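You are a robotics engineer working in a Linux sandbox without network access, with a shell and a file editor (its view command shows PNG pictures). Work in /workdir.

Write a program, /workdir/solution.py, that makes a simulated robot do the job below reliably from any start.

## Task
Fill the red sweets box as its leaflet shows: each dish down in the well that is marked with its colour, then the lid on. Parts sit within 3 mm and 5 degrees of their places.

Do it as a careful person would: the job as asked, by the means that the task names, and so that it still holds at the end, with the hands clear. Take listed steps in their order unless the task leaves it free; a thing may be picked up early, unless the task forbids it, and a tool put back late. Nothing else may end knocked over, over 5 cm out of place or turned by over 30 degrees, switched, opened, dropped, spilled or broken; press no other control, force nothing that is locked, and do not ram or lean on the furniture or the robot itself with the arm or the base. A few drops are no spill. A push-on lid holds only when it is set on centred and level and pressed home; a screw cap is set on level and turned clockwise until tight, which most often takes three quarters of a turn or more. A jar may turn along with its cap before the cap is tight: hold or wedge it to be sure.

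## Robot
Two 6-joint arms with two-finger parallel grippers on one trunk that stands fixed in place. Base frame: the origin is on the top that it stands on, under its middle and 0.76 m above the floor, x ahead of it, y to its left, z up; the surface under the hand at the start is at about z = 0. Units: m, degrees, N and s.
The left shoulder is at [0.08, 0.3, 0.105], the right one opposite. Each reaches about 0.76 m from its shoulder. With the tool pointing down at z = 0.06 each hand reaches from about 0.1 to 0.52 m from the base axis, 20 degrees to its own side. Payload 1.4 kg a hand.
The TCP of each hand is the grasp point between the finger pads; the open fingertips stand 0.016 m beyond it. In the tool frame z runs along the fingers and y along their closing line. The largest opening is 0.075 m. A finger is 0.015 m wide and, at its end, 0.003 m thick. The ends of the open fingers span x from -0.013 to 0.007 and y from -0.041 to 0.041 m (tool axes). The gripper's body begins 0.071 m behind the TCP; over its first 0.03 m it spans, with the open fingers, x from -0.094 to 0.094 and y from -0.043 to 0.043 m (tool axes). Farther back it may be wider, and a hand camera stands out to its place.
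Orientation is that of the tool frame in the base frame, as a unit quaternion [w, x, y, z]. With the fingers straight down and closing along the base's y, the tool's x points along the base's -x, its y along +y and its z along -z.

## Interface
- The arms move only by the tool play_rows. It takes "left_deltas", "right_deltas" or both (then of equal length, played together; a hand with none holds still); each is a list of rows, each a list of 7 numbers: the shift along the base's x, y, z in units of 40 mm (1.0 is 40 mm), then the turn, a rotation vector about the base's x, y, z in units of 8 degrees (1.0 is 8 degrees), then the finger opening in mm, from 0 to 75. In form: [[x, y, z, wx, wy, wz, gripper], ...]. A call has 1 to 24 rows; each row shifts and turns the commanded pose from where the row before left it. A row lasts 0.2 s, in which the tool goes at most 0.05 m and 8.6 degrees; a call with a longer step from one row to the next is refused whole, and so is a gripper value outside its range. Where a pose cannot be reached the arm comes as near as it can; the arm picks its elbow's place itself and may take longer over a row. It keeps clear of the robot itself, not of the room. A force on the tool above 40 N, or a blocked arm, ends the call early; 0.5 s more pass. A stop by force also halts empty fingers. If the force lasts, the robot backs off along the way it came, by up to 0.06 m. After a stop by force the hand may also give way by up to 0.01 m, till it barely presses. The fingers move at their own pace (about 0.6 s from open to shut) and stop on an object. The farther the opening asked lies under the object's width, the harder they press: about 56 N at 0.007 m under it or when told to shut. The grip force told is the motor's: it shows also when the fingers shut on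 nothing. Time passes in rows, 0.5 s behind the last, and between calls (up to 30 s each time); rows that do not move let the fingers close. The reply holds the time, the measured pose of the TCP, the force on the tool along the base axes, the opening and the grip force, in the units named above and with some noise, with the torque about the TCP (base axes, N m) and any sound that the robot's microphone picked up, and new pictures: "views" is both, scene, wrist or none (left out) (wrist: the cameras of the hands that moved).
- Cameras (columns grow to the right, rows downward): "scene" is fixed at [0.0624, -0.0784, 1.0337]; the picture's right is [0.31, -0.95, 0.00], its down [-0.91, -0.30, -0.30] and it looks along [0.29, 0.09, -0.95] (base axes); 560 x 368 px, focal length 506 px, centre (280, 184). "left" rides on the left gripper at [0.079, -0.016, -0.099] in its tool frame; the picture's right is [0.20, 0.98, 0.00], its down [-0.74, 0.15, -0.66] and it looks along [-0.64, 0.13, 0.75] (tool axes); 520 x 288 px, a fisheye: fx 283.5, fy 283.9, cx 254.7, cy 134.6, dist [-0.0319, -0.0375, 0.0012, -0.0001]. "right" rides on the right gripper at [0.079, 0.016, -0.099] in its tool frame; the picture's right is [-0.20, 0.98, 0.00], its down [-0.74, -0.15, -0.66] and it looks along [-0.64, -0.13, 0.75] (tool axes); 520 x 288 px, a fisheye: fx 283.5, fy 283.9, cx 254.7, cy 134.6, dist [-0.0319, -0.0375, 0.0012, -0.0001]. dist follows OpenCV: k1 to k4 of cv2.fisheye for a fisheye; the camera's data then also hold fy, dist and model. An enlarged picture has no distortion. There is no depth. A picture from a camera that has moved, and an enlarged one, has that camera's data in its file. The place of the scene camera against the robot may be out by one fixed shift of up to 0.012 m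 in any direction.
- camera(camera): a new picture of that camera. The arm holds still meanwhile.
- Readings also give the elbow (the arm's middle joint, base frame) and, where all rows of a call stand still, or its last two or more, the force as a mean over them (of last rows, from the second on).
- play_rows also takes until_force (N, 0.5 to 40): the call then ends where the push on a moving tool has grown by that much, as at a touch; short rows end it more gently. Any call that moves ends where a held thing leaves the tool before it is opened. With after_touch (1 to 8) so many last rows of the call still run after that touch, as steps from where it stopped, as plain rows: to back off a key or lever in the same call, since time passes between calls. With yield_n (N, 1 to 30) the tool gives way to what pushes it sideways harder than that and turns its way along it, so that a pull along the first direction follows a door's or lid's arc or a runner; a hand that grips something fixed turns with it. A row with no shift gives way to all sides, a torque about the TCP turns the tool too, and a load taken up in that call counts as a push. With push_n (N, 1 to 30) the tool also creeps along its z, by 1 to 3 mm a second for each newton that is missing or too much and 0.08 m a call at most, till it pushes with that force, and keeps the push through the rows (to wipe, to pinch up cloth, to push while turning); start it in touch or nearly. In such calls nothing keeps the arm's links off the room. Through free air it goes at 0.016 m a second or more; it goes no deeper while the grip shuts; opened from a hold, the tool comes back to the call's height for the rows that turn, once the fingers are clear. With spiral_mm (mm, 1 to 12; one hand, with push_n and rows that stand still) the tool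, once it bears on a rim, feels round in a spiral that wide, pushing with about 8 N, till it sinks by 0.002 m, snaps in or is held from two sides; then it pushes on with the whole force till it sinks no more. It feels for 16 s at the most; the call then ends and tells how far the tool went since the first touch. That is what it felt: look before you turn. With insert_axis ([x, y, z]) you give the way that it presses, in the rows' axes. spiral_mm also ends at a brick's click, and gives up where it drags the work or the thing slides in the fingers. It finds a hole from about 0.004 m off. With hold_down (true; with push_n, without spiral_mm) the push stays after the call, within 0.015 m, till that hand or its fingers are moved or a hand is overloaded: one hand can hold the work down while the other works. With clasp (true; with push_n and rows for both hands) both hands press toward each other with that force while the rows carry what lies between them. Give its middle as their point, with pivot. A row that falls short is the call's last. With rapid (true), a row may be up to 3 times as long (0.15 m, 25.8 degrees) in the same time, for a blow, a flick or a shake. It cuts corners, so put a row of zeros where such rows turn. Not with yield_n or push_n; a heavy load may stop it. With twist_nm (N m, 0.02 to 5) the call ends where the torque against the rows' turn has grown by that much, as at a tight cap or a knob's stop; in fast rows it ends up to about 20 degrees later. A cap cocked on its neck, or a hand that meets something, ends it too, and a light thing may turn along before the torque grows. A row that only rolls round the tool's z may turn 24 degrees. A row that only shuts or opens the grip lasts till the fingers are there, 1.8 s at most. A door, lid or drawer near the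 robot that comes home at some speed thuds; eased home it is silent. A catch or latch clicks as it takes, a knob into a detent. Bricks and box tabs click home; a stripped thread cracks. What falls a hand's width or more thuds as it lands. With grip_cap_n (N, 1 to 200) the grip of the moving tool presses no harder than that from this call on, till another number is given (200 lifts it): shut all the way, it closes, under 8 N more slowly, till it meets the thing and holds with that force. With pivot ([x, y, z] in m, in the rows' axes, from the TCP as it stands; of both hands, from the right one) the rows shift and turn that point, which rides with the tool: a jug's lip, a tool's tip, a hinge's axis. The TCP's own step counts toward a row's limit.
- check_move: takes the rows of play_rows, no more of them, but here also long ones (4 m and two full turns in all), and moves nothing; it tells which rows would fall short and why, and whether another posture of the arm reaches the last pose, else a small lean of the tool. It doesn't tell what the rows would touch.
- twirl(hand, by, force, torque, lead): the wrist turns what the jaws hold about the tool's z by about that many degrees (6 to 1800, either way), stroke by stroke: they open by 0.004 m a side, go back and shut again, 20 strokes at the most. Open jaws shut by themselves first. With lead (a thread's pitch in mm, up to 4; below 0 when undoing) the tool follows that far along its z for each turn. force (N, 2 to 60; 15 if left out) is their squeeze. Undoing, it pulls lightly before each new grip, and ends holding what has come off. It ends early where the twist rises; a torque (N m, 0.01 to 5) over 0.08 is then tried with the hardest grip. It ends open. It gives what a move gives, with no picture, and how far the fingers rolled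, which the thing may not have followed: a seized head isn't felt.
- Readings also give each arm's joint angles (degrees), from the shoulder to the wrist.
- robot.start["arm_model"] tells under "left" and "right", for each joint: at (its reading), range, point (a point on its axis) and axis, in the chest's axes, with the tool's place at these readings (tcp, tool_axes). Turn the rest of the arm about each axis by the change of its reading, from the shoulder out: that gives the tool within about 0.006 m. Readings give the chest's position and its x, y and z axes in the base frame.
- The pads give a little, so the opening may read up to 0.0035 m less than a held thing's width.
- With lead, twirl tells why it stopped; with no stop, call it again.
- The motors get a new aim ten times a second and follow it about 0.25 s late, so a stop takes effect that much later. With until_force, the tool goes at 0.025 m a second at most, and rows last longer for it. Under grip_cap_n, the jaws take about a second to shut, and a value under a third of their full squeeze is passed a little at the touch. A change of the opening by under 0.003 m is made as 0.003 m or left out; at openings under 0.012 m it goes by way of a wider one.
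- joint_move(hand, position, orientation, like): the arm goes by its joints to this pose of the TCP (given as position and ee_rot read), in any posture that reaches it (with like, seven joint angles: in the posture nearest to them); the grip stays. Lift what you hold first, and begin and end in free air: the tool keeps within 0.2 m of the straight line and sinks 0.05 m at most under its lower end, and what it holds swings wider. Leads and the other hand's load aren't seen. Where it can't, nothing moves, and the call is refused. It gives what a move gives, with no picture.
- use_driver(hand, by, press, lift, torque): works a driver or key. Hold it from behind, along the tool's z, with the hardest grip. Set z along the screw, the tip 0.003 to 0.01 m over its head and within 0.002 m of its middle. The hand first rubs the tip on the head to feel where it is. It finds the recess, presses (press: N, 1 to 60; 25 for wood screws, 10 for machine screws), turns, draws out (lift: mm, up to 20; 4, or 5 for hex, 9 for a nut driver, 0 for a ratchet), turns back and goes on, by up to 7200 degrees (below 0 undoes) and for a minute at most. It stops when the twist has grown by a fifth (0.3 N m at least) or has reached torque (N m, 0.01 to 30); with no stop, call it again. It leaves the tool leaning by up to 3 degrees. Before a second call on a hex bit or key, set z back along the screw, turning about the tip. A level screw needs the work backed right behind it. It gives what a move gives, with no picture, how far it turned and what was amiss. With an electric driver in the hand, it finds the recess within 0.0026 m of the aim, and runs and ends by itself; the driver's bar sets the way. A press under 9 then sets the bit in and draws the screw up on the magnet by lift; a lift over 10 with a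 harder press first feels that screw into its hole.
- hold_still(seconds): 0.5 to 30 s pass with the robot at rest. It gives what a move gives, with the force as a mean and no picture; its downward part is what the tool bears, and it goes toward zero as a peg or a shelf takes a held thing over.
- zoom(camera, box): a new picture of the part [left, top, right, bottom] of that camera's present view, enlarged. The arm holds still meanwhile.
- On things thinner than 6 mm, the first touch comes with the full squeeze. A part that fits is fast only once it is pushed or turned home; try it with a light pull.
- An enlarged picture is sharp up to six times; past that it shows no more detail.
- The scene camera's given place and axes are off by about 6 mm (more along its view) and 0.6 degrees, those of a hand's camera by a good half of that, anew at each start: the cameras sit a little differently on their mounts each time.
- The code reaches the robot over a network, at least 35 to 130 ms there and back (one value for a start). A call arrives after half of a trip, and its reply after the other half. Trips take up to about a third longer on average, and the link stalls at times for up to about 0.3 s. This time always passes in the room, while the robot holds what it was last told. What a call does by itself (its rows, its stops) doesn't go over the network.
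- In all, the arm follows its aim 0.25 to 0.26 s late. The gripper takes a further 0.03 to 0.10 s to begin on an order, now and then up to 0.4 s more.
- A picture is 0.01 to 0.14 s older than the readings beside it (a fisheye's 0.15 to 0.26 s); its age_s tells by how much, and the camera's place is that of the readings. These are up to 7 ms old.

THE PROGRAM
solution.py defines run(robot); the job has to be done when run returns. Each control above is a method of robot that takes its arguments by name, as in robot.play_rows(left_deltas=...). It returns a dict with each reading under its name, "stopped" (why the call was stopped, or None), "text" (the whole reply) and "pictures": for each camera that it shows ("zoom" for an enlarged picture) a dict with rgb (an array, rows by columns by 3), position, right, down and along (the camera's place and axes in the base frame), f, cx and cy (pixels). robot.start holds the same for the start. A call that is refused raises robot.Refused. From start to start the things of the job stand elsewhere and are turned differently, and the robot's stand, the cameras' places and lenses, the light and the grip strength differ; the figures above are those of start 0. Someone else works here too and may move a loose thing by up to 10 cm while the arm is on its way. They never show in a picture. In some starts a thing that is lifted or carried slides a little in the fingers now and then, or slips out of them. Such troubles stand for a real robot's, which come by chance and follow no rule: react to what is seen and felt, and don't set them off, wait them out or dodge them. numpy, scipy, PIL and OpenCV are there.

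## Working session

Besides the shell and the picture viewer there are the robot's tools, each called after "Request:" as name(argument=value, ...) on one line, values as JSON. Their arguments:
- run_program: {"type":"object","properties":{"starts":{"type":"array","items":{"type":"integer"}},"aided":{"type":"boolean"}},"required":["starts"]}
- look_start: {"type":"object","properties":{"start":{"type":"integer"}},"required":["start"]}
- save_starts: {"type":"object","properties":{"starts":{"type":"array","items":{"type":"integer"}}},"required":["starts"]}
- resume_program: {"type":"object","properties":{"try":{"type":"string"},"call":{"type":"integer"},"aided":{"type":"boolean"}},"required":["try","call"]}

Start 0 reads:
time_s: 0.0
left_position: [0.3998, 0.2983, 0.1104]
left_ee_rot: [0.005, -0.002, 1.0, -0.002]
left_force: [-0.4, -0.3, -0.6]
left_wrist_torque: [-0.01, 0.06, 0.02]
left_opening: 0.075
left_finger_force: 0.1
left_joint angles: [0.2, 24.5, 0.0, 78.0, 77.0, 89.8, 0.4]
left_elbow: [0.189, 0.3, 0.3448]
right_position: [0.399, -0.2984, 0.1305]
right_ee_rot: [0.003, 0.001, 1.0, 0.001]
right_force: [0.1, 0.2, -0.2]
right_wrist_torque: [-0.01, -0.01, 0.03]
right_opening: 0.075
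right_finger_force: 0.1
right_joint angles: [0.2, 24.8, 0.0, 72.9, 82.0, 89.9, 0.3]
right_elbow: [0.1909, -0.3, 0.3448]
chest position: [0.0002, -0.0, 0.1049]
chest axes: [[1.0, 0.0, 0.0], [0.0, 1.0, 0.0], [0.0, 0.0, 1.0]]
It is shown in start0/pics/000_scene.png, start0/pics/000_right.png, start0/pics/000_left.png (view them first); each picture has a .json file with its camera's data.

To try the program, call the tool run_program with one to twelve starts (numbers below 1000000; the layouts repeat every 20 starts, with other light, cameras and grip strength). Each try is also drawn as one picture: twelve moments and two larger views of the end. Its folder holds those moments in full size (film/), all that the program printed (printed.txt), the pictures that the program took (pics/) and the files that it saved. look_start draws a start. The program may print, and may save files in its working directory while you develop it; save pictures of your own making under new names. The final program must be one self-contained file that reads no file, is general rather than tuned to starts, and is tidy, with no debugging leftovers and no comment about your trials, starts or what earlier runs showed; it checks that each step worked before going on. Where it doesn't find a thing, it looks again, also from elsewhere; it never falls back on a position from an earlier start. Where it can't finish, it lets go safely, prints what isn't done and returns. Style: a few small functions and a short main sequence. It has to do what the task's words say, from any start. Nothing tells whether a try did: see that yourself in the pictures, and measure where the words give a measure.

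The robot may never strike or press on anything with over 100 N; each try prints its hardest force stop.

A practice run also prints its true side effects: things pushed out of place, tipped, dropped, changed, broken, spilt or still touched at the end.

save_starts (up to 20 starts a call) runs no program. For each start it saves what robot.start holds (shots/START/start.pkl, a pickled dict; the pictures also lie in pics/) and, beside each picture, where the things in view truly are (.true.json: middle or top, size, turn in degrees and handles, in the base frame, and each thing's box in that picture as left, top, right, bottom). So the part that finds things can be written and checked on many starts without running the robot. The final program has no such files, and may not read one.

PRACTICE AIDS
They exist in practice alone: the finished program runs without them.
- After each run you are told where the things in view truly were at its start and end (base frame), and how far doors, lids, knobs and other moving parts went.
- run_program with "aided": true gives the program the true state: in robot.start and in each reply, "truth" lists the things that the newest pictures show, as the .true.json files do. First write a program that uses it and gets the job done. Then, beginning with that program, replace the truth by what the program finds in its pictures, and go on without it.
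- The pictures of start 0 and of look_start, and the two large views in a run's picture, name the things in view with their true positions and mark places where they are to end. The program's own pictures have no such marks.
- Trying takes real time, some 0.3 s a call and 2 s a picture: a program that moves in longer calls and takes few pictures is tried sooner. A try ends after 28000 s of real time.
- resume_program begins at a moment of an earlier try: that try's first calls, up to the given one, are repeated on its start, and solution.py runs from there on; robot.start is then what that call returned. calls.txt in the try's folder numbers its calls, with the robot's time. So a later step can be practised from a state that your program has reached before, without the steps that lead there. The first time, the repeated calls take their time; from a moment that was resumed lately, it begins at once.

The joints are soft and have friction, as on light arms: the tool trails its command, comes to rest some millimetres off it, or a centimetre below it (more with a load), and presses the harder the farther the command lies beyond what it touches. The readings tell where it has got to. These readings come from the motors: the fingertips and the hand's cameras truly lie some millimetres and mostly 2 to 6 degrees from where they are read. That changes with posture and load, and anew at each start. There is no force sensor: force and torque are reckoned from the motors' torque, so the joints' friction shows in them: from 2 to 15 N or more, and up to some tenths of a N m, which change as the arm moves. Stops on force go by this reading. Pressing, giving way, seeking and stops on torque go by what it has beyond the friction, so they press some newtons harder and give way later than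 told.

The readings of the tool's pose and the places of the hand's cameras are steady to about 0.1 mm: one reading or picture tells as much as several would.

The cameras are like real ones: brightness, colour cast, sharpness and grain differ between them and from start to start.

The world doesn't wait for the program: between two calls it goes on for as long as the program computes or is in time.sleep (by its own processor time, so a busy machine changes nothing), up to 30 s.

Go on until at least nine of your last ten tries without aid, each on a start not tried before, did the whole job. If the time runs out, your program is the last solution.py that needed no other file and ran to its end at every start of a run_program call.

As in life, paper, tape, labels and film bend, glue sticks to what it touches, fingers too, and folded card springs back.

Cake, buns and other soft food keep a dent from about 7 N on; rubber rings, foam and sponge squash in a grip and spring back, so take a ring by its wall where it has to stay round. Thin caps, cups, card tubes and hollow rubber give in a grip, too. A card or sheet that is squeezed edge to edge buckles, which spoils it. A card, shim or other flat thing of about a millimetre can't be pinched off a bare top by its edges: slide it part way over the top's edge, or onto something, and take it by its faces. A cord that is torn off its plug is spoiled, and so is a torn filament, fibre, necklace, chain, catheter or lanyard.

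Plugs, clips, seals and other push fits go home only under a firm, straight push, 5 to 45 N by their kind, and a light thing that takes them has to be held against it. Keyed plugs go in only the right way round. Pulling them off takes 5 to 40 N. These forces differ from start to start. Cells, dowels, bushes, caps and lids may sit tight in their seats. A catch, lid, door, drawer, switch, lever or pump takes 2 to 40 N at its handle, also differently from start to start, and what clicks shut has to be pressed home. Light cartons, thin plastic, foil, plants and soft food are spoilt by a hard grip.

```bash
cd /workdir; ls -laR . | head -50; cat start0/pics/*.json; nproc; free -g; python3 -c "import cv2, scipy, numpy; print(cv2.__version__, scipy.__version__, numpy.__version__)"; pip list 2>/dev/null
```

```text
.:
total 16
drwxr-xr-x  4 agent agent 4096 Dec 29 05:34 .
drwxr-xr-x 22 root  root  4096 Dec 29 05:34 ..
drwxr-xr-x  2 agent agent 4096 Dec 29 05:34 pics
drwxr-xr-x  3 agent agent 4096 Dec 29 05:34 start0

./pics:
total 8
drwxr-xr-x 2 agent agent 4096 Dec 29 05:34 .
drwxr-xr-x 4 agent agent 4096 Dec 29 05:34 ..

./start0:
total 12
drwxr-xr-x 3 agent agent 4096 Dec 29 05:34 .
drwxr-xr-x 4 agent agent 4096 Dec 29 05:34 ..
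drwxr-xr-x 2 agent agent 4096 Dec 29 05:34 pics

./start0/pics:
total 832
drwxr-xr-x 2 agent agent   4096 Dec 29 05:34 .
drwxr-xr-x 3 agent agent   4096 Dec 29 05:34 ..
-rw-r--r-- 1 agent agent    276 Jan  1  1970 000_left.json
-rw-r--r-- 1 agent agent 240632 Jan  1  1970 000_left.png
-rw-r--r-- 1 agent agent    277 Jan  1  1970 000_right.json
-rw-r--r-- 1 agent agent 206098 Jan  1  1970 000_right.png
-rw-r--r-- 1 agent agent    199 Jan  1  1970 000_scene.json
-rw-r--r-- 1 agent agent 377414 Jan  1  1970 000_scene.png
{"position": [0.3201, 0.2818, 0.2097], "right": [-0.2069, 0.9783, -0.0058], "down": [0.7313, 0.1586, 0.6633], "along": [0.6499, 0.133, -0.7483], "f": 283.5, "cx": 254.7, "cy": 134.6, "fy": 283.9, "dist": [-0.0319, -0.0375, 0.0012, -0.0001], "model": "fisheye", "age_s": 0.223}{"position": [0.3203, -0.2815, 0.2291], "right": [0.2038, 0.979, 0.0019], "down": [0.7347, -0.1542, 0.6606], "along": [0.6471, -0.1332, -0.7507], "f": 283.5, "cx": 254.7, "cy": 134.6, "fy": 283.9, "dist": [-0.0319, -0.0375, 0.0012, -0.0001], "model": "fisheye", "age_s": 0.178}{"position": [0.0624, -0.0784, 1.0337], "right": [0.3119, -0.9501, 0.0], "down": [-0.9052, -0.2972, -0.3038], "along": [0.2887, 0.0948, -0.9527], "f": 505.5, "cx": 280.0, "cy": 184.0, "age_s": 0.069}2
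               total        used        free      shared  buff/cache   available
Mem:               3           0           3           0           0           3
Swap:              0           0           0
4.12.0 1.16.1 2.3.5
```

View /workdir/start0/pics/000_scene.png

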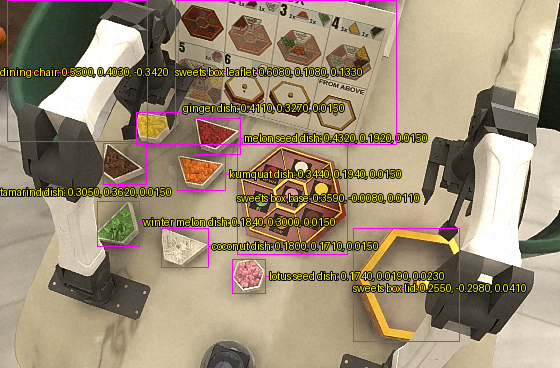

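View /workdir/start0/pics/000_right.png

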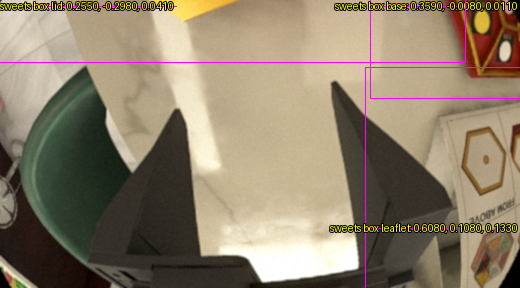

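View /workdir/start0/pics/000_left.png

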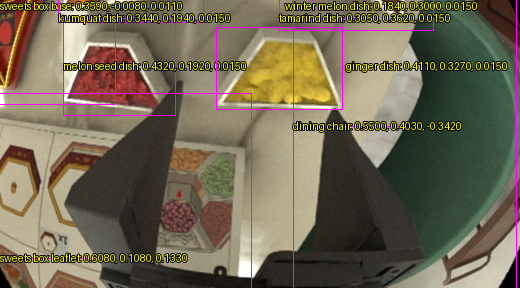

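Request:
save_starts(starts=[0,1,2,3,4,5,6,7,8,9,10,11,12,13,14,15,16,17,18,19])

```text
shots/0: start.pkl, pics/000_scene.true.json, pics/000_right.true.json, pics/000_left.true.json
shots/1: start.pkl, pics/000_scene.true.json, pics/000_right.true.json, pics/000_left.true.json
shots/2: start.pkl, pics/000_scene.true.json, pics/000_right.true.json, pics/000_left.true.json
shots/3: start.pkl, pics/000_scene.true.json, pics/000_right.true.json, pics/000_left.true.json
shots/4: start.pkl, pics/000_scene.true.json, pics/000_right.true.json, pics/000_left.true.json
shots/5: start.pkl, pics/000_scene.true.json, pics/000_right.true.json, pics/000_left.true.json
shots/6: start.pkl, pics/000_scene.true.json, pics/000_right.true.json, pics/000_left.true.json
shots/7: start.pkl, pics/000_scene.true.json, pics/000_right.true.json, pics/000_left.true.json
shots/8: start.pkl, pics/000_scene.true.json, pics/000_right.true.json, pics/000_left.true.json
shots/9: start.pkl, pics/000_scene.true.json, pics/000_right.true.json, pics/000_left.true.json
shots/10: start.pkl, pics/000_scene.true.json, pics/000_right.true.json, pics/000_left.true.json
shots/11: start.pkl, pics/000_scene.true.json, pics/000_right.true.json, pics/000_left.true.json
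shots/12: start.pkl, pics/000_scene.true.json, pics/000_right.true.json, pics/000_left.true.json
shots/13: start.pkl, pics/000_scene.true.json, pics/000_right.true.json, pics/000_left.true.json
shots/14: start.pkl, pics/000_scene.true.json, pics/000_right.true.json, pics/000_left.true.json
shots/15: start.pkl, pics/000_scene.true.json, pics/000_right.true.json, pics/000_left.true.json
shots/16: start.pkl, pics/000_scene.true.json, pics/000_right.true.json, pics/000_left.true.json
shots/17: start.pkl, pics/000_scene.true.json, pics/000_right.true.json, pics/000_left.true.json
shots/18: start.pkl, pics/000_scene.true.json, pics/000_right.true.json, pics/000_left.true.json
shots/19: start.pkl, pics/000_scene.true.json, pics/000_right.true.json, pics/000_left.true.json
```

Request:
look_start(start=1)

```text
time_s: 0.0
left_position: [0.3978, 0.298, 0.1324]
left_ee_rot: [-0.001, -0.002, 1.0, -0.002]
left_force: [0.5, -0.2, -0.7]
left_wrist_torque: [0.03, -0.01, 0.0]
left_opening: 0.075
left_finger_force: 0.0
left_joint angles: [0.2, 25.0, 0.0, 72.3, 82.8, 89.8, 0.4]
left_elbow: [0.1922, 0.2989, 0.3437]
right_position: [0.397, -0.2982, 0.1317]
right_ee_rot: [-0.002, 0.004, 1.0, 0.001]
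right_force: [0.3, -0.3, 0.8]
right_wrist_torque: [0.0, -0.04, 0.01]
right_opening: 0.075
right_finger_force: 0.1
right_joint angles: [0.2, 24.9, 0.0, 72.7, 82.6, 89.9, 0.6]
right_elbow: [0.1911, -0.2999, 0.3449]
chest position: [0.0, -0.0001, 0.105]
chest axes: [[1.0, 0.0, 0.0], [0.0, 1.0, 0.0], [0.0, 0.0, 1.0]]
pictures: runs/002_start1/pics/000_scene.png, runs/002_start1/pics/000_right.png, runs/002_start1/pics/000_left.png
```

```bash
cd /workdir; ls shots/0 shots/0/pics; cat shots/0/pics/000_scene.true.json; python3 -c "
import pickle
d=pickle.load(open('shots/0/start.pkl','rb'))
for k,v in d.items():
    if k=='pictures':
        for c,p in v.items(): print(c,{a:(b if a!='rgb' else b.shape) for a,b in p.items()})
    else: print(k,':',v)
"
```

```text
shots/0:
pics
start.pkl

shots/0/pics:
000_left.json
000_left.png
000_left.true.json
000_right.json
000_right.png
000_right.true.json
000_scene.json
000_scene.png
000_scene.true.json
{"time_s": 0.0, "things": [{"name": "sweets box base", "centre": [0.359, -0.008, 0.011], "size": [0.245, 0.212, 0.022], "yaw": -91.0, "tilt": 0, "foot_top_z": [0.0, 0.022], "box": [237, 144, 347, 254]}, {"name": "coconut dish", "centre": [0.18, 0.171, 0.015], "size": [0.101, 0.056, 0.03], "yaw": -92.0, "tilt": 0, "foot_top_z": [0.0, 0.03], "box": [161, 228, 208, 267]}, {"name": "melon seed dish", "centre": [0.432, 0.192, 0.015], "size": [0.101, 0.056, 0.03], "yaw": -90.0, "tilt": 0, "foot_top_z": [0.0, 0.03], "box": [195, 118, 240, 154]}, {"name": "winter melon dish", "centre": [0.184, 0.3, 0.015], "size": [0.101, 0.056, 0.03], "yaw": -23.0, "tilt": 0, "foot_top_z": [0.0, 0.03], "box": [97, 201, 139, 246]}, {"name": "kumquat dish", "centre": [0.344, 0.194, 0.015], "size": [0.101, 0.056, 0.03], "yaw": -83.0, "tilt": 0, "foot_top_z": [0.0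, 0.03], "box": [177, 155, 225, 190]}, {"name": "tamarind dish", "centre": [0.305, 0.362, 0.015], "size": [0.101, 0.056, 0.03], "yaw": -108.0, "tilt": 0, "foot_top_z": [0.0, 0.03], "box": [103, 143, 146, 184]}, {"name": "ginger dish", "centre": [0.411, 0.327, 0.015], "size": [0.101, 0.056, 0.03], "yaw": -82.0, "tilt": 0, "foot_top_z": [0.0, 0.03], "box": [136, 112, 179, 144]}, {"name": "lotus seed dish", "centre": [0.174, 0.019, 0.023], "size": [0.065, 0.056, 0.046], "yaw": -61.0, "tilt": 0, "foot_top_z": [0.0, 0.046], "box": [232, 259, 265, 293]}, {"name": "sweets box lid", "centre": [0.255, -0.298, 0.041], "size": [0.238, 0.206, 0.081], "yaw": -81.0, "tilt": 0, "foot_top_z": [0.0, 0.081], "box": [353, 228, 459, 341]}, {"name": "sweets box leaflet", "centre": [0.608, 0.108, 0.133], "size": [0.42, 0.193, 0.265], "yaw": -88.0, "tilt": 0, "foot_top_z": [0.0, 0.265], "box": [175, 0, 396, 144]}, {"name": "dining chair", "centre": [0.55, 0.403, -0.342], "size": [0.524, 0.526, 0.836], "yaw": 0.0, "tilt": 0, "foot_top_z": [-0.76, 0.076], "box": [7, 0, 147, 141]}]}stopped : None
text : time_s: 0.0
left_position: [0.3998, 0.2983, 0.1104]
left_ee_rot: [0.005, -0.002, 1.0, -0.002]
left_force: [-0.4, -0.3, -0.6]
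left_wrist_torque: [-0.01, 0.06, 0.02]
left_opening: 0.075
left_finger_force: 0.1
left_joint angles: [0.2, 24.5, 0.0, 78.0, 77.0, 89.8, 0.4]
left_elbow: [0.189, 0.3, 0.3448]
right_position: [0.399, -0.2984, 0.1305]
right_ee_rot: [0.003, 0.001, 1.0, 0.001]
right_force: [0.1, 0.2, -0.2]
right_wrist_torque: [-0.01, -0.01, 0.03]
right_opening: 0.075
right_finger_force: 0.1
right_joint angles: [0.2, 24.8, 0.0, 72.9, 82.0, 89.9, 0.3]
right_elbow: [0.1909, -0.3, 0.3448]
chest position: [0.0002, -0.0, 0.1049]
chest axes: [[1.0, 0.0, 0.0], [0.0, 1.0, 0.0], [0.0, 0.0, 1.0]]
time_s : 0.0
left_position : [0.3998, 0.2983, 0.1104]
left_ee_rot : [0.005, -0.002, 1.0, -0.002]
left_force : [-0.4, -0.3, -0.6]
left_wrist_torque : [-0.01, 0.06, 0.02]
left_opening : 0.075
left_finger_force : 0.1
left_joint angles : [0.2, 24.5, 0.0, 78.0, 77.0, 89.8, 0.4]
left_elbow : [0.189, 0.3, 0.3448]
right_position : [0.399, -0.2984, 0.1305]
right_ee_rot : [0.003, 0.001, 1.0, 0.001]
right_force : [0.1, 0.2, -0.2]
right_wrist_torque : [-0.01, -0.01, 0.03]
right_opening : 0.075
right_finger_force : 0.1
right_joint angles : [0.2, 24.8, 0.0, 72.9, 82.0, 89.9, 0.3]
right_elbow : [0.1909, -0.3, 0.3448]
chest position : [0.0002, -0.0, 0.1049]
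chest axes : [[1.0, 0.0, 0.0], [0.0, 1.0, 0.0], [0.0, 0.0, 1.0]]
scene {'position': array([ 0.0624, -0.0784,  1.0337]), 'right': array([ 0.3119, -0.9501,  0.    ]), 'down': array([-0.9052, -0.2972, -0.3038]), 'along': array([ 0.2887,  0.0948, -0.9527]), 'f': 505.5, 'cx': 280.0, 'cy': 184.0, 'age_s': 0.069, 'rgb': (368, 560, 3)}
right {'position': array([ 0.3203, -0.2815,  0.2291]), 'right': array([0.2038, 0.979 , 0.0019]), 'down': array([ 0.7347, -0.1542,  0.6606]), 'along': array([ 0.6471, -0.1332, -0.7507]), 'f': 283.5, 'cx': 254.7, 'cy': 134.6, 'fy': 283.9, 'dist': array([-0.0319, -0.0375,  0.0012, -0.0001]), 'model': 'fisheye', 'age_s': 0.178, 'rgb': (288, 520, 3)}
left {'position': array([0.3201, 0.2818, 0.2097]), 'right': array([-0.2069,  0.9783, -0.0058]), 'down': array([0.7313, 0.1586, 0.6633]), 'along': array([ 0.6499,  0.133 , -0.7483]), 'f': 283.5, 'cx': 254.7, 'cy': 134.6, 'fy': 283.9, 'dist': array([-0.0319, -0.0375,  0.0012, -0.0001]), 'model': 'fisheye', 'age_s': 0.223, 'rgb': (288, 520, 3)}
arm_model : {'left': {'at': [0.17, 24.48, 0.0, 77.97, 77.0, 89.8, 0.37], 'range': [[-148.0, 173.0], [-88.0, 118.0], [0.0, 0.0], [2.0, 175.0], [-88.0, 88.0], [2.0, 178.0], [-118.0, 118.0]], 'point': [[0.06, 0.3, -0.0409], [0.08, 0.2999, 0.0], [0.08, 0.2999, 0.0], [0.1894, 0.2996, 0.2403], [0.4416, 0.2988, 0.2461], [0.4818, 0.2987, 0.1725], [0.4426, 0.2987, 0.1368]], 'axis': [[0.0, 0.0, -1.0], [0.003, 1.0, 0.0], [0.0, 0.0, 0.0], [0.003, 1.0, 0.0], [0.003, 1.0, 0.0], [1.0, -0.003, 0.0097], [-0.0097, 0.0035, 0.9999]], 'slides': [False, False, False, False, False, False, False], 'tcp': [0.3999, 0.2981, 0.0054], 'tool_axes': [[-0.9999, -0.0034, -0.0097], [-0.0034, 1.0, -0.0035], [0.0097, -0.0035, -0.9999]]}, 'right': {'at': [0.2, 24.83, 0.0, 72.87, 81.99, 89.94, 0.31], 'range':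 [[-148.0, 173.0], [-88.0, 118.0], [0.0, 0.0], [2.0, 175.0], [-88.0, 88.0], [2.0, 178.0], [-118.0, 118.0]], 'point': [[0.06, -0.3, -0.0409], [0.08, -0.2999, 0.0], [0.08, -0.2999, 0.0], [0.1909, -0.2995, 0.2396], [0.4417, -0.2986, 0.2663], [0.4816, -0.2985, 0.1925], [0.4423, -0.2986, 0.157]], 'axis': [[0.0, 0.0, 1.0], [-0.0035, 1.0, 0.0], [0.0, 0.0, 0.0], [-0.0035, 1.0, 0.0], [-0.0035, 1.0, 0.0], [-1.0, -0.0035, -0.0055], [0.0055, 0.001, -1.0]], 'slides': [False, False, False, False, False, False, False], 'tcp': [0.399, -0.2984, 0.0257], 'tool_axes': [[-1.0, 0.002, -0.0055], [0.0019, 1.0, 0.001], [0.0055, 0.001, -1.0]]}}
```

```bash
cd /workdir; mkdir -p tmp; python3 -c "
import pickle,cv2,numpy as np
ims=[]
for s in range(20):
    d=pickle.load(open(f'shots/{s}/start.pkl','rb'))
    im=d['pictures']['scene']['rgb'][:,:,::-1].copy()
    cv2.putText(im,str(s),(5,25),0,0.9,(0,0,255),2)
    ims.append(im)
for k in range(4):
    g=ims[k*6:k*6+6]
    while len(g)<6: g.append(np.zeros_like(ims[0]))
    cv2.imwrite(f'tmp/m{k}.png',np.vstack([np.hstack(g[0:3]),np.hstack(g[3:6])]))
cv2.imwrite('tmp/s0.png',cv2.resize(ims[0],None,fx=3,fy=3,interpolation=cv2.INTER_CUBIC))
"
```

```text
(no output)
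```

View /workdir/tmp/s0.png

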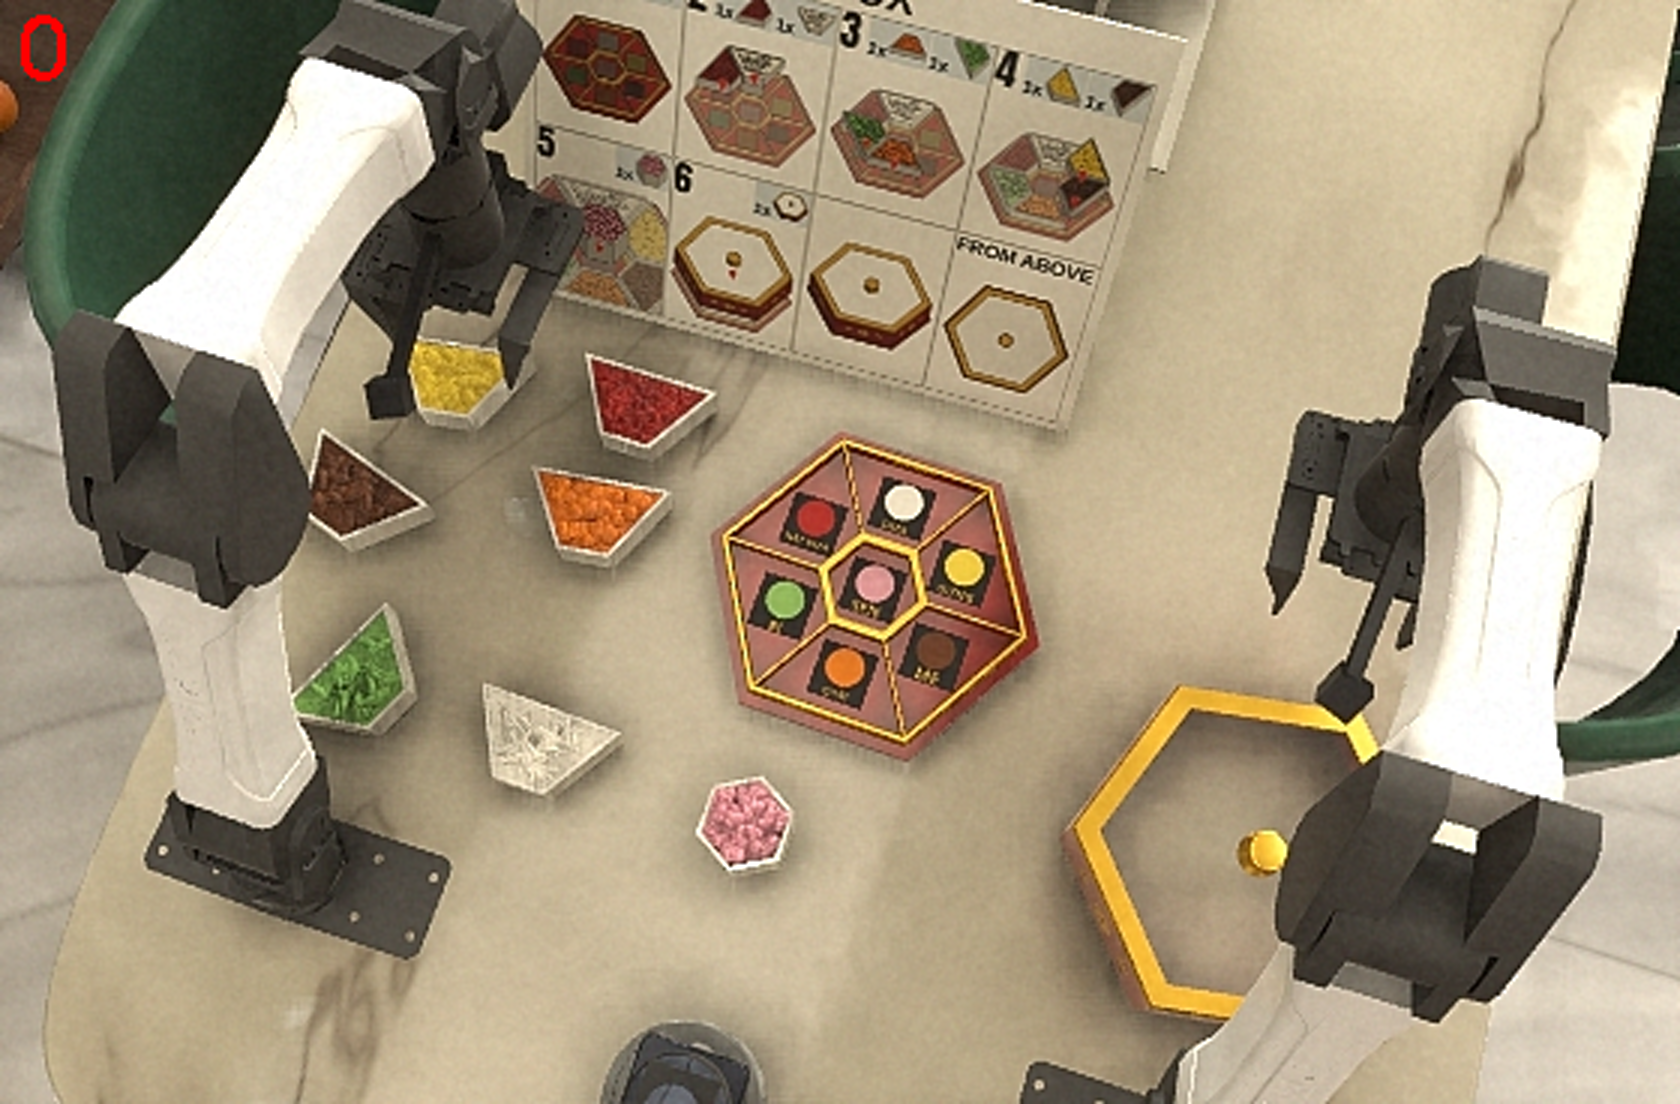

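View /workdir/tmp/m0.png

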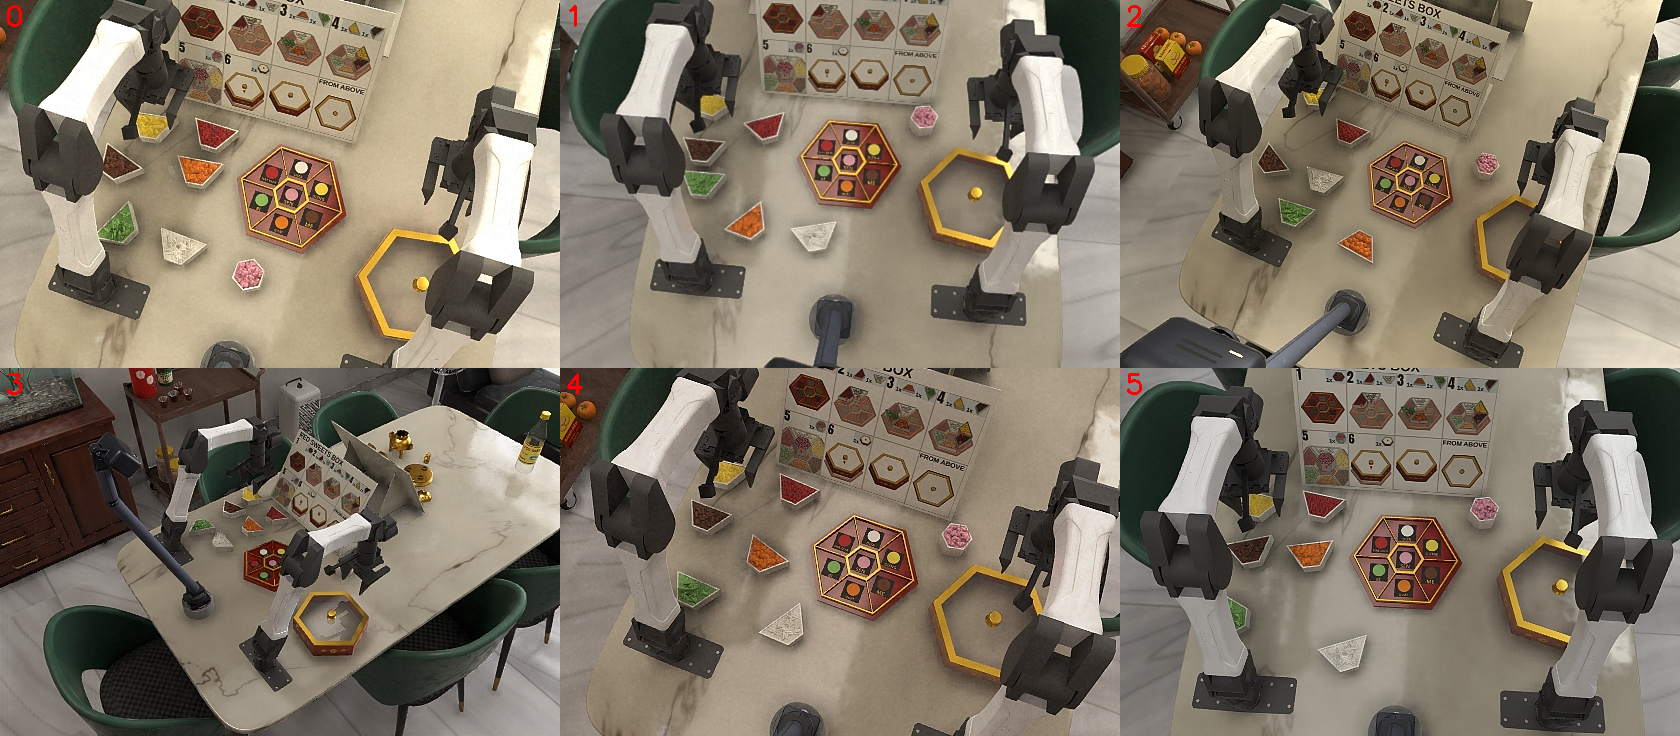

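View /workdir/tmp/m1.png

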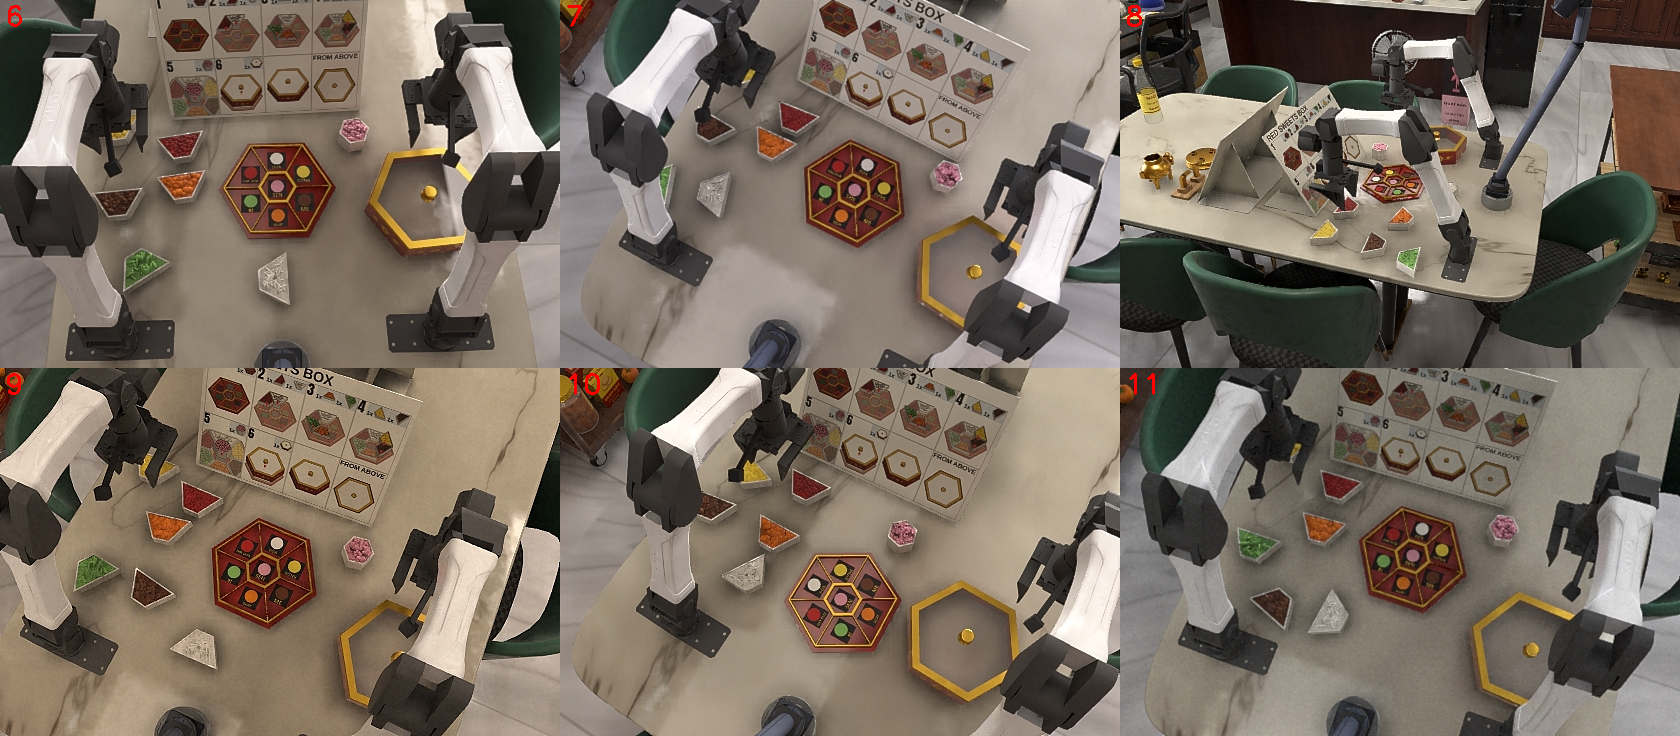

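View /workdir/tmp/m2.png

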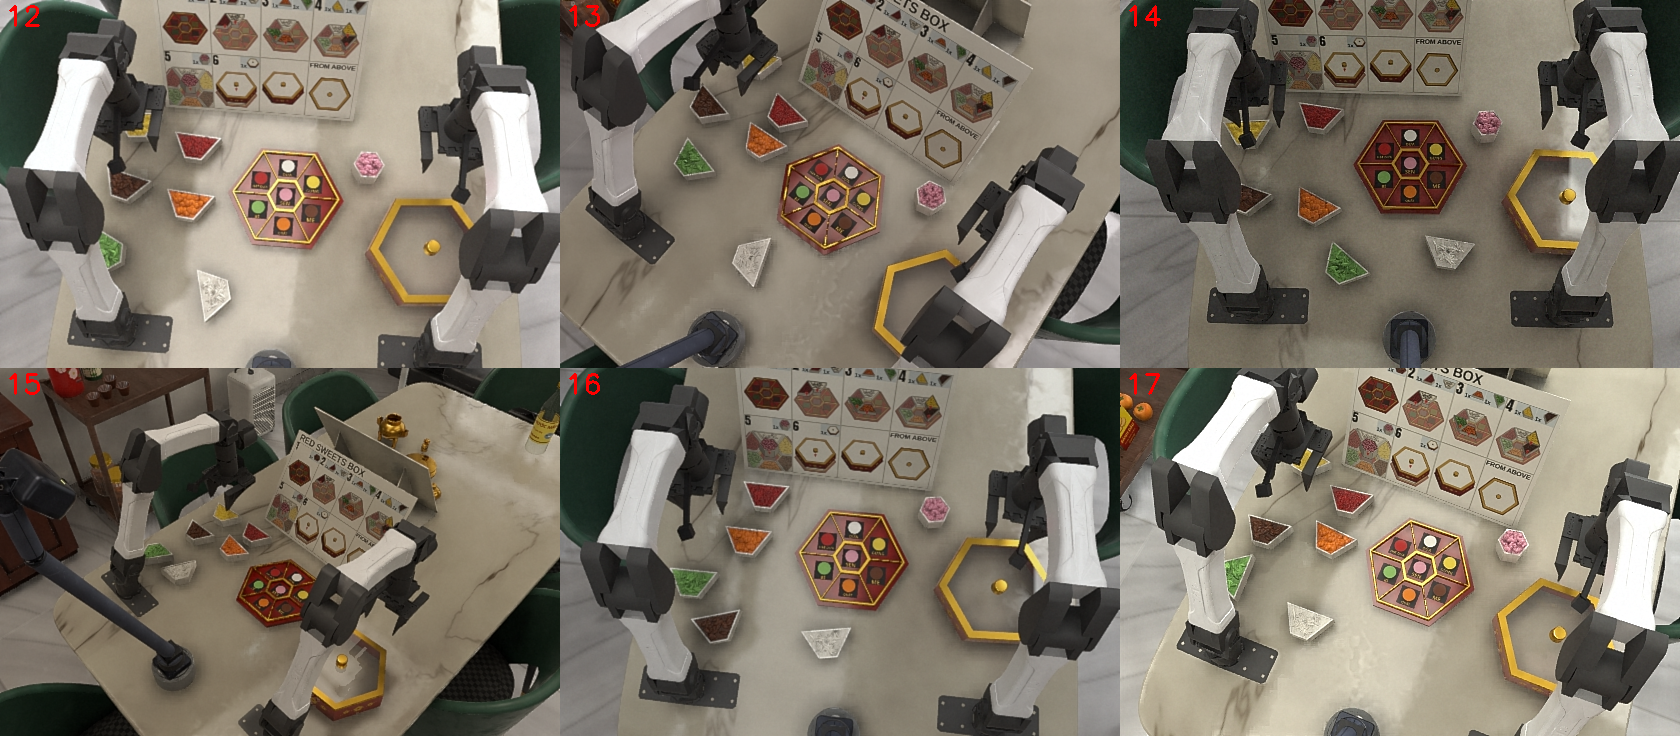

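```bash
cd /workdir; python3 -c "
import pickle,json,numpy as np
for s in range(20):
    d=pickle.load(open(f'shots/{s}/start.pkl','rb'))
    p=d['pictures']['scene']
    print(s,p['position'],p['along'],p['f'],p['rgb'].shape, p.get('model'), d['pictures']['left']['f'],d['pictures']['left']['rgb'].shape,d['left_position'],d['right_position'],d['chest position'])
    T={}
    for c in ['scene','left','right']:
        for t in json.load(open(f'shots/{s}/pics/000_{c}.true.json'))['things']: T[t['name']]=t
    print('    ',' | '.join(f\"{k.replace(' dish','').replace('sweets box ','')} {v['centre'][0]:.3f},{v['centre'][1]:.3f},{v['yaw']:.0f}\" for k,v in sorted(T.items()) if 'dish' in k or 'sweets' in k))
"
```

```text
0 [ 0.0624 -0.0784  1.0337] [ 0.2887  0.0948 -0.9527] 505.5 (368, 560, 3) None 283.5 (288, 520, 3) [0.3998, 0.2983, 0.1104] [0.399, -0.2984, 0.1305] [0.0002, -0.0, 0.1049]
     coconut 0.180,0.171,-92 | ginger 0.411,0.327,-82 | kumquat 0.344,0.194,-83 | lotus seed 0.174,0.019,-61 | melon seed 0.432,0.192,-90 | base 0.359,-0.008,-91 | leaflet 0.608,0.108,-88 | lid 0.255,-0.298,-81 | tamarind 0.305,0.362,-108 | winter melon 0.184,0.300,-23
1 [-0.0633 -0.0306  1.0453] [ 0.3203  0.029  -0.9469] 481.0 (368, 560, 3) None 283.5 (288, 520, 3) [0.3978, 0.298, 0.1324] [0.397, -0.2982, 0.1317] [0.0, -0.0001, 0.105]
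     coconut 0.166,0.056,-75 | ginger 0.466,0.342,-105 | kumquat 0.182,0.201,-45 | lotus seed 0.470,-0.165,-80 | melon seed 0.417,0.199,-68 | base 0.355,0.000,-90 | leaflet 0.619,0.020,-90 | lid 0.283,-0.276,-101 | tamarind 0.345,0.340,-91 | winter melon 0.265,0.325,-90
2 [-0.0375 -0.1493  1.0518] [ 0.3278  0.1477 -0.9331] 432.6 (368, 560, 3) None 283.5 (288, 520, 3) [0.399, 0.2977, 0.1213] [0.3987, -0.2985, 0.1307] [-0.0001, -0.0001, 0.1052]
     coconut 0.261,0.204,-83 | ginger 0.478,0.336,-72 | kumquat 0.157,0.043,85 | lotus seed 0.470,-0.165,-80 | melon seed 0.412,0.202,-90 | base 0.355,0.000,-90 | leaflet 0.639,0.113,-91 | lid 0.311,-0.308,-93 | tamarind 0.254,0.351,-118 | winter melon 0.155,0.228,-84
3 [-0.3563 -0.9929  1.3464] [ 0.4031  0.5605 -0.7234] 505.5 (368, 560, 3) None 283.5 (288, 520, 3) [0.3988, 0.2977, 0.1313] [0.3975, -0.2978, 0.1309] [-0.0, 0.0, 0.1051]
     coconut 0.205,0.200,-92 | ginger 0.433,0.351,-77 | kumquat 0.339,0.200,-85 | lotus seed 0.492,-0.165,-84 | melon seed 0.448,0.199,-84 | base 0.307,0.005,-4 | leaflet 0.614,0.115,-89 | lid 0.301,-0.318,-95 | tamarind 0.332,0.330,-67 | winter melon 0.193,0.319,157
4 [ 0.0061 -0.1008  1.0231] [ 0.3459  0.1327 -0.9289] 505.5 (368, 560, 3) None 283.5 (288, 520, 3) [0.3973, 0.2978, 0.1326] [0.3974, -0.298, 0.1315] [0.0001, 0.0001, 0.1048]
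     coconut 0.169,0.092,-32 | ginger 0.445,0.365,-85 | kumquat 0.289,0.201,-107 | lotus seed 0.470,-0.165,-80 | melon seed 0.455,0.198,-95 | base 0.355,0.000,-90 | leaflet 0.615,0.065,-90 | lid 0.319,-0.277,-88 | tamarind 0.330,0.353,-91 | winter melon 0.170,0.305,-93
5 [-0.0508 -0.0227  1.0086] [ 0.3853  0.0237 -0.9225] 505.5 (368, 560, 3) None 283.5 (288, 520, 3) [0.3991, 0.2975, 0.1245] [0.3985, -0.2981, 0.1309] [0.0001, -0.0002, 0.1051]
     coconut 0.139,0.106,-70 | ginger 0.460,0.340,-102 | kumquat 0.348,0.202,-79 | lotus seed 0.470,-0.165,-80 | melon seed 0.466,0.195,-100 | base 0.355,0.000,-90 | leaflet 0.620,0.036,-91 | lid 0.293,-0.311,-106 | tamarind 0.349,0.334,-74 | winter melon 0.203,0.342,4
6 [-0.0357  0.01    1.0017] [ 0.3795 -0.0083 -0.9252] 505.5 (368, 560, 3) None 283.5 (288, 520, 3) [0.3965, 0.2983, 0.1314] [0.3978, -0.2983, 0.1306] [-0.0002, 0.0, 0.1049]
     coconut 0.162,0.013,-178 | ginger 0.495,0.343,-82 | kumquat 0.358,0.195,-82 | lotus seed 0.470,-0.165,-80 | melon seed 0.449,0.202,-81 | base 0.355,0.000,-90 | leaflet 0.631,0.025,-88 | lid 0.314,-0.296,-85 | tamarind 0.323,0.324,-85 | winter melon 0.196,0.268,123
7 [ 0.0976 -0.0983  1.0795] [ 0.2327  0.1144 -0.9658] 505.5 (368, 560, 3) None 283.5 (288, 520, 3) [0.3964, 0.298, 0.1316] [0.3985, -0.2978, 0.1308] [0.0001, -0.0, 0.1052]
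     coconut 0.213,0.269,-163 | ginger 0.491,0.352,-105 | kumquat 0.364,0.207,-89 | lotus seed 0.471,-0.165,-81 | melon seed 0.441,0.191,-86 | base 0.355,0.000,-90 | leaflet 0.626,0.024,-92 | lid 0.302,-0.291,-97 | tamarind 0.339,0.348,-94 | winter melon 0.173,0.384,-159
8 [-0.1089  1.3921  0.9899] [ 0.2488 -0.7948 -0.5535] 505.5 (368, 560, 3) None 283.5 (288, 520, 3) [0.3983, 0.2979, 0.1314] [0.3981, -0.2982, 0.1306] [0.0, -0.0001, 0.105]
     coconut 0.163,-0.003,-50 | ginger 0.459,0.338,-98 | kumquat 0.261,0.206,-102 | lotus seed 0.466,-0.165,-84 | melon seed 0.445,0.200,-94 | base 0.355,0.000,-90 | leaflet 0.624,0.040,-93 | lid 0.274,-0.271,-98 | tamarind 0.302,0.346,-87 | winter melon 0.195,0.379,96
9 [ 0.0905 -0.1501  1.0454] [ 0.2883  0.1337 -0.9482] 505.5 (368, 560, 3) None 283.5 (288, 520, 3) [0.3979, 0.2978, 0.1317] [0.3978, -0.2979, 0.1312] [0.0001, 0.0, 0.1052]
     coconut 0.159,0.048,92 | ginger 0.464,0.323,-89 | kumquat 0.349,0.230,-79 | lotus seed 0.470,-0.165,-80 | melon seed 0.435,0.199,-90 | base 0.355,0.000,-90 | leaflet 0.629,0.045,-87 | lid 0.293,-0.315,-89 | tamarind 0.212,0.197,-100 | winter melon 0.207,0.324,143
10 [ 0.0026 -0.0994  1.0184] [ 0.3218  0.1927 -0.927 ] 505.4 (368, 560, 3) None 283.5 (288, 520, 3) [0.3972, 0.2979, 0.1261] [0.3994, -0.2978, 0.1303] [-0.0001, -0.0002, 0.1051]
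     coconut 0.202,0.229,-31 | ginger 0.407,0.369,-111 | kumquat 0.305,0.236,-90 | lotus seed 0.443,-0.002,-46 | melon seed 0.438,0.237,-89 | base 0.261,0.037,1 | leaflet 0.628,0.122,-87 | lid 0.304,-0.210,-92 | tamarind 0.291,0.391,-83
11 [ 0.0554 -0.0735  1.0327] [ 0.2869  0.0994 -0.9528] 505.5 (368, 560, 3) None 283.5 (288, 520, 3) [0.3984, 0.2979, 0.1312] [0.3989, -0.2983, 0.1307] [0.0001, -0.0001, 0.105]
     coconut 0.179,0.113,-8 | ginger 0.510,0.348,-87 | kumquat 0.345,0.204,-87 | lotus seed 0.470,-0.165,-80 | melon seed 0.450,0.206,-89 | base 0.355,0.000,-90 | leaflet 0.622,0.047,-88 | lid 0.237,-0.278,-95 | tamarind 0.167,0.231,69 | winter melon 0.265,0.325,-90
12 [ 0.0363 -0.0093  1.0245] [ 0.312   0.0278 -0.9497] 505.5 (368, 560, 3) None 283.5 (288, 520, 3) [0.3988, 0.2979, 0.1287] [0.398, -0.2981, 0.1308] [-0.0001, 0.0, 0.1048]
     coconut 0.145,0.121,16 | ginger 0.486,0.332,-84 | kumquat 0.315,0.198,-95 | lotus seed 0.428,-0.167,-89 | melon seed 0.445,0.200,-94 | base 0.355,0.000,-90 | leaflet 0.641,0.074,-90 | lid 0.258,-0.289,-85 | tamarind 0.345,0.336,-103 | winter melon 0.204,0.343,4
13 [ 0.1051 -0.2029  1.0179] [ 0.2721  0.2049 -0.9402] 505.5 (368, 560, 3) None 283.5 (288, 520, 3) [0.3996, 0.2977, 0.1179] [0.3993, -0.2979, 0.1303] [-0.0, 0.0001, 0.1051]
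     coconut 0.152,0.050,-159 | ginger 0.503,0.328,-71 | kumquat 0.355,0.190,-88 | lotus seed 0.470,-0.165,-80 | melon seed 0.437,0.197,-99 | base 0.355,0.000,-90 | leaflet 0.628,0.022,-90 | lid 0.284,-0.295,-97 | tamarind 0.352,0.346,-103 | winter melon 0.233,0.281,-103
14 [-0.0237  0.0098  1.0319] [ 3.141e-01  2.000e-04 -9.494e-01] 505.5 (368, 560, 3) None 283.5 (288, 520, 3) [0.3987, 0.298, 0.1313] [0.3988, -0.2982, 0.1306] [-0.0002, 0.0001, 0.1048]
     coconut 0.163,-0.076,-99 | ginger 0.420,0.354,-86 | kumquat 0.253,0.199,-118 | lotus seed 0.440,-0.164,-86 | melon seed 0.458,0.201,-99 | base 0.355,0.000,-90 | leaflet 0.625,0.093,-91 | lid 0.272,-0.311,-93 | tamarind 0.273,0.344,-110 | winter melon 0.133,0.135,-129
15 [-0.2519 -0.6296  1.1134] [ 0.464   0.4779 -0.7459] 505.5 (368, 560, 3) None 283.5 (288, 520, 3) [0.3965, 0.2981, 0.1317] [0.3987, -0.2979, 0.1305] [0.0001, -0.0002, 0.1049]
     coconut 0.192,0.235,-26 | ginger 0.431,0.330,-84 | kumquat 0.354,0.203,-96 | lotus seed 0.470,-0.165,-80 | melon seed 0.439,0.201,-87 | base 0.355,0.000,-90 | leaflet 0.620,0.038,-90 | lid 0.284,-0.285,-86 | tamarind 0.320,0.326,-87 | winter melon 0.187,0.350,149
16 [ 0.0957 -0.0179  1.0481] [ 0.2578  0.0276 -0.9658] 505.5 (368, 560, 3) None 283.5 (288, 520, 3) [0.3986, 0.2981, 0.1296] [0.3991, -0.2982, 0.1305] [0.0001, -0.0001, 0.1048]
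     coconut 0.171,0.031,-80 | ginger 0.525,0.345,-103 | kumquat 0.366,0.225,-91 | lotus seed 0.470,-0.165,-80 | melon seed 0.471,0.201,-91 | base 0.355,0.000,-90 | leaflet 0.630,0.047,-92 | lid 0.312,-0.297,-87 | tamarind 0.179,0.256,-73 | winter melon 0.265,0.325,-90
17 [ 0.0063 -0.1016  1.0191] [ 0.3429  0.1305 -0.9303] 505.5 (368, 560, 3) None 283.5 (288, 520, 3) [0.3988, 0.2973, 0.1312] [0.3986, -0.298, 0.1309] [-0.0001, 0.0, 0.1049]
     coconut 0.160,0.171,-89 | ginger 0.501,0.329,-103 | kumquat 0.342,0.196,-96 | lotus seed 0.470,-0.165,-80 | melon seed 0.442,0.198,-83 | base 0.355,0.000,-90 | leaflet 0.622,0.044,-92 | lid 0.308,-0.295,-91 | tamarind 0.311,0.335,-86 | winter melon 0.202,0.358,-174
18 [-0.1999 -0.0714  1.3867] [ 0.379   0.0461 -0.9243] 505.5 (368, 560, 3) None 283.5 (288, 520, 3) [0.3983, 0.298, 0.133] [0.398, -0.2983, 0.1309] [0.0001, -0.0001, 0.105]
     coconut 0.149,0.129,108 | ginger 0.523,0.349,-104 | kumquat 0.145,-0.019,-177 | lotus seed 0.415,-0.201,-84 | melon seed 0.465,0.193,-94 | base 0.355,0.000,-90 | leaflet 0.630,0.040,-88 | lid 0.253,-0.271,89 | tamarind 0.346,0.223,-76 | winter melon 0.213,0.273,-70
19 [ 0.0859 -0.1259  1.098 ] [ 0.2476  0.122  -0.9611] 505.5 (368, 560, 3) None 283.5 (288, 520, 3) [0.3984, 0.2977, 0.1318] [0.3984, -0.2978, 0.1306] [0.0001, -0.0001, 0.105]
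     coconut 0.163,0.040,-65 | ginger 0.529,0.330,-78 | kumquat 0.189,0.203,-95 | lotus seed 0.470,-0.165,-80 | melon seed 0.429,0.196,-98 | base 0.355,0.000,-90 | leaflet 0.619,0.020,-90 | lid 0.285,-0.311,-109 | tamarind 0.343,0.332,-94 | winter melon 0.189,0.339,-115
```

```bash
cd /workdir; cat > solution.py <<'EOF'
import numpy as np, pickle
def run(robot):
    print(robot.start.keys())
    print(robot.start.get('truth'))
    out=[]
    for box in ([150,0,370,130],[155,0,265,72],[260,0,370,72],[215,135,340,245],[245,160,310,215],[95,120,215,230],[360,140,490,265],[325,110,385,155],[150,120,215,165]):
        r=robot.zoom(camera='scene',box=box)
        p=r['pictures']['zoom']
        print({k:(v if k!='rgb' else v.shape) for k,v in p.items()}, r['text'])
    r=robot.zoom(camera='left',box=[130,0,390,144]); p=r['pictures']['zoom']
    print({k:(v if k!='rgb' else v.shape) for k,v in p.items()}, r['text'])
    r=robot.zoom(camera='left',box=[0,0,520,288]); p=r['pictures']['zoom']
    print({k:(v if k!='rgb' else v.shape) for k,v in p.items()}, r['text'])
    r=robot.camera(camera='left'); print(r.keys(), r['text'])
    r=robot.check_move(left_deltas=[[0,0,2,0,0,0,75],[0,-7,0,0,0,0,75],[0,0,0,0,0,11,75],[0,0,0,0,0,11,75]]); print(r.keys(), r['text'])
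EOF
```

```text
(no output)
```

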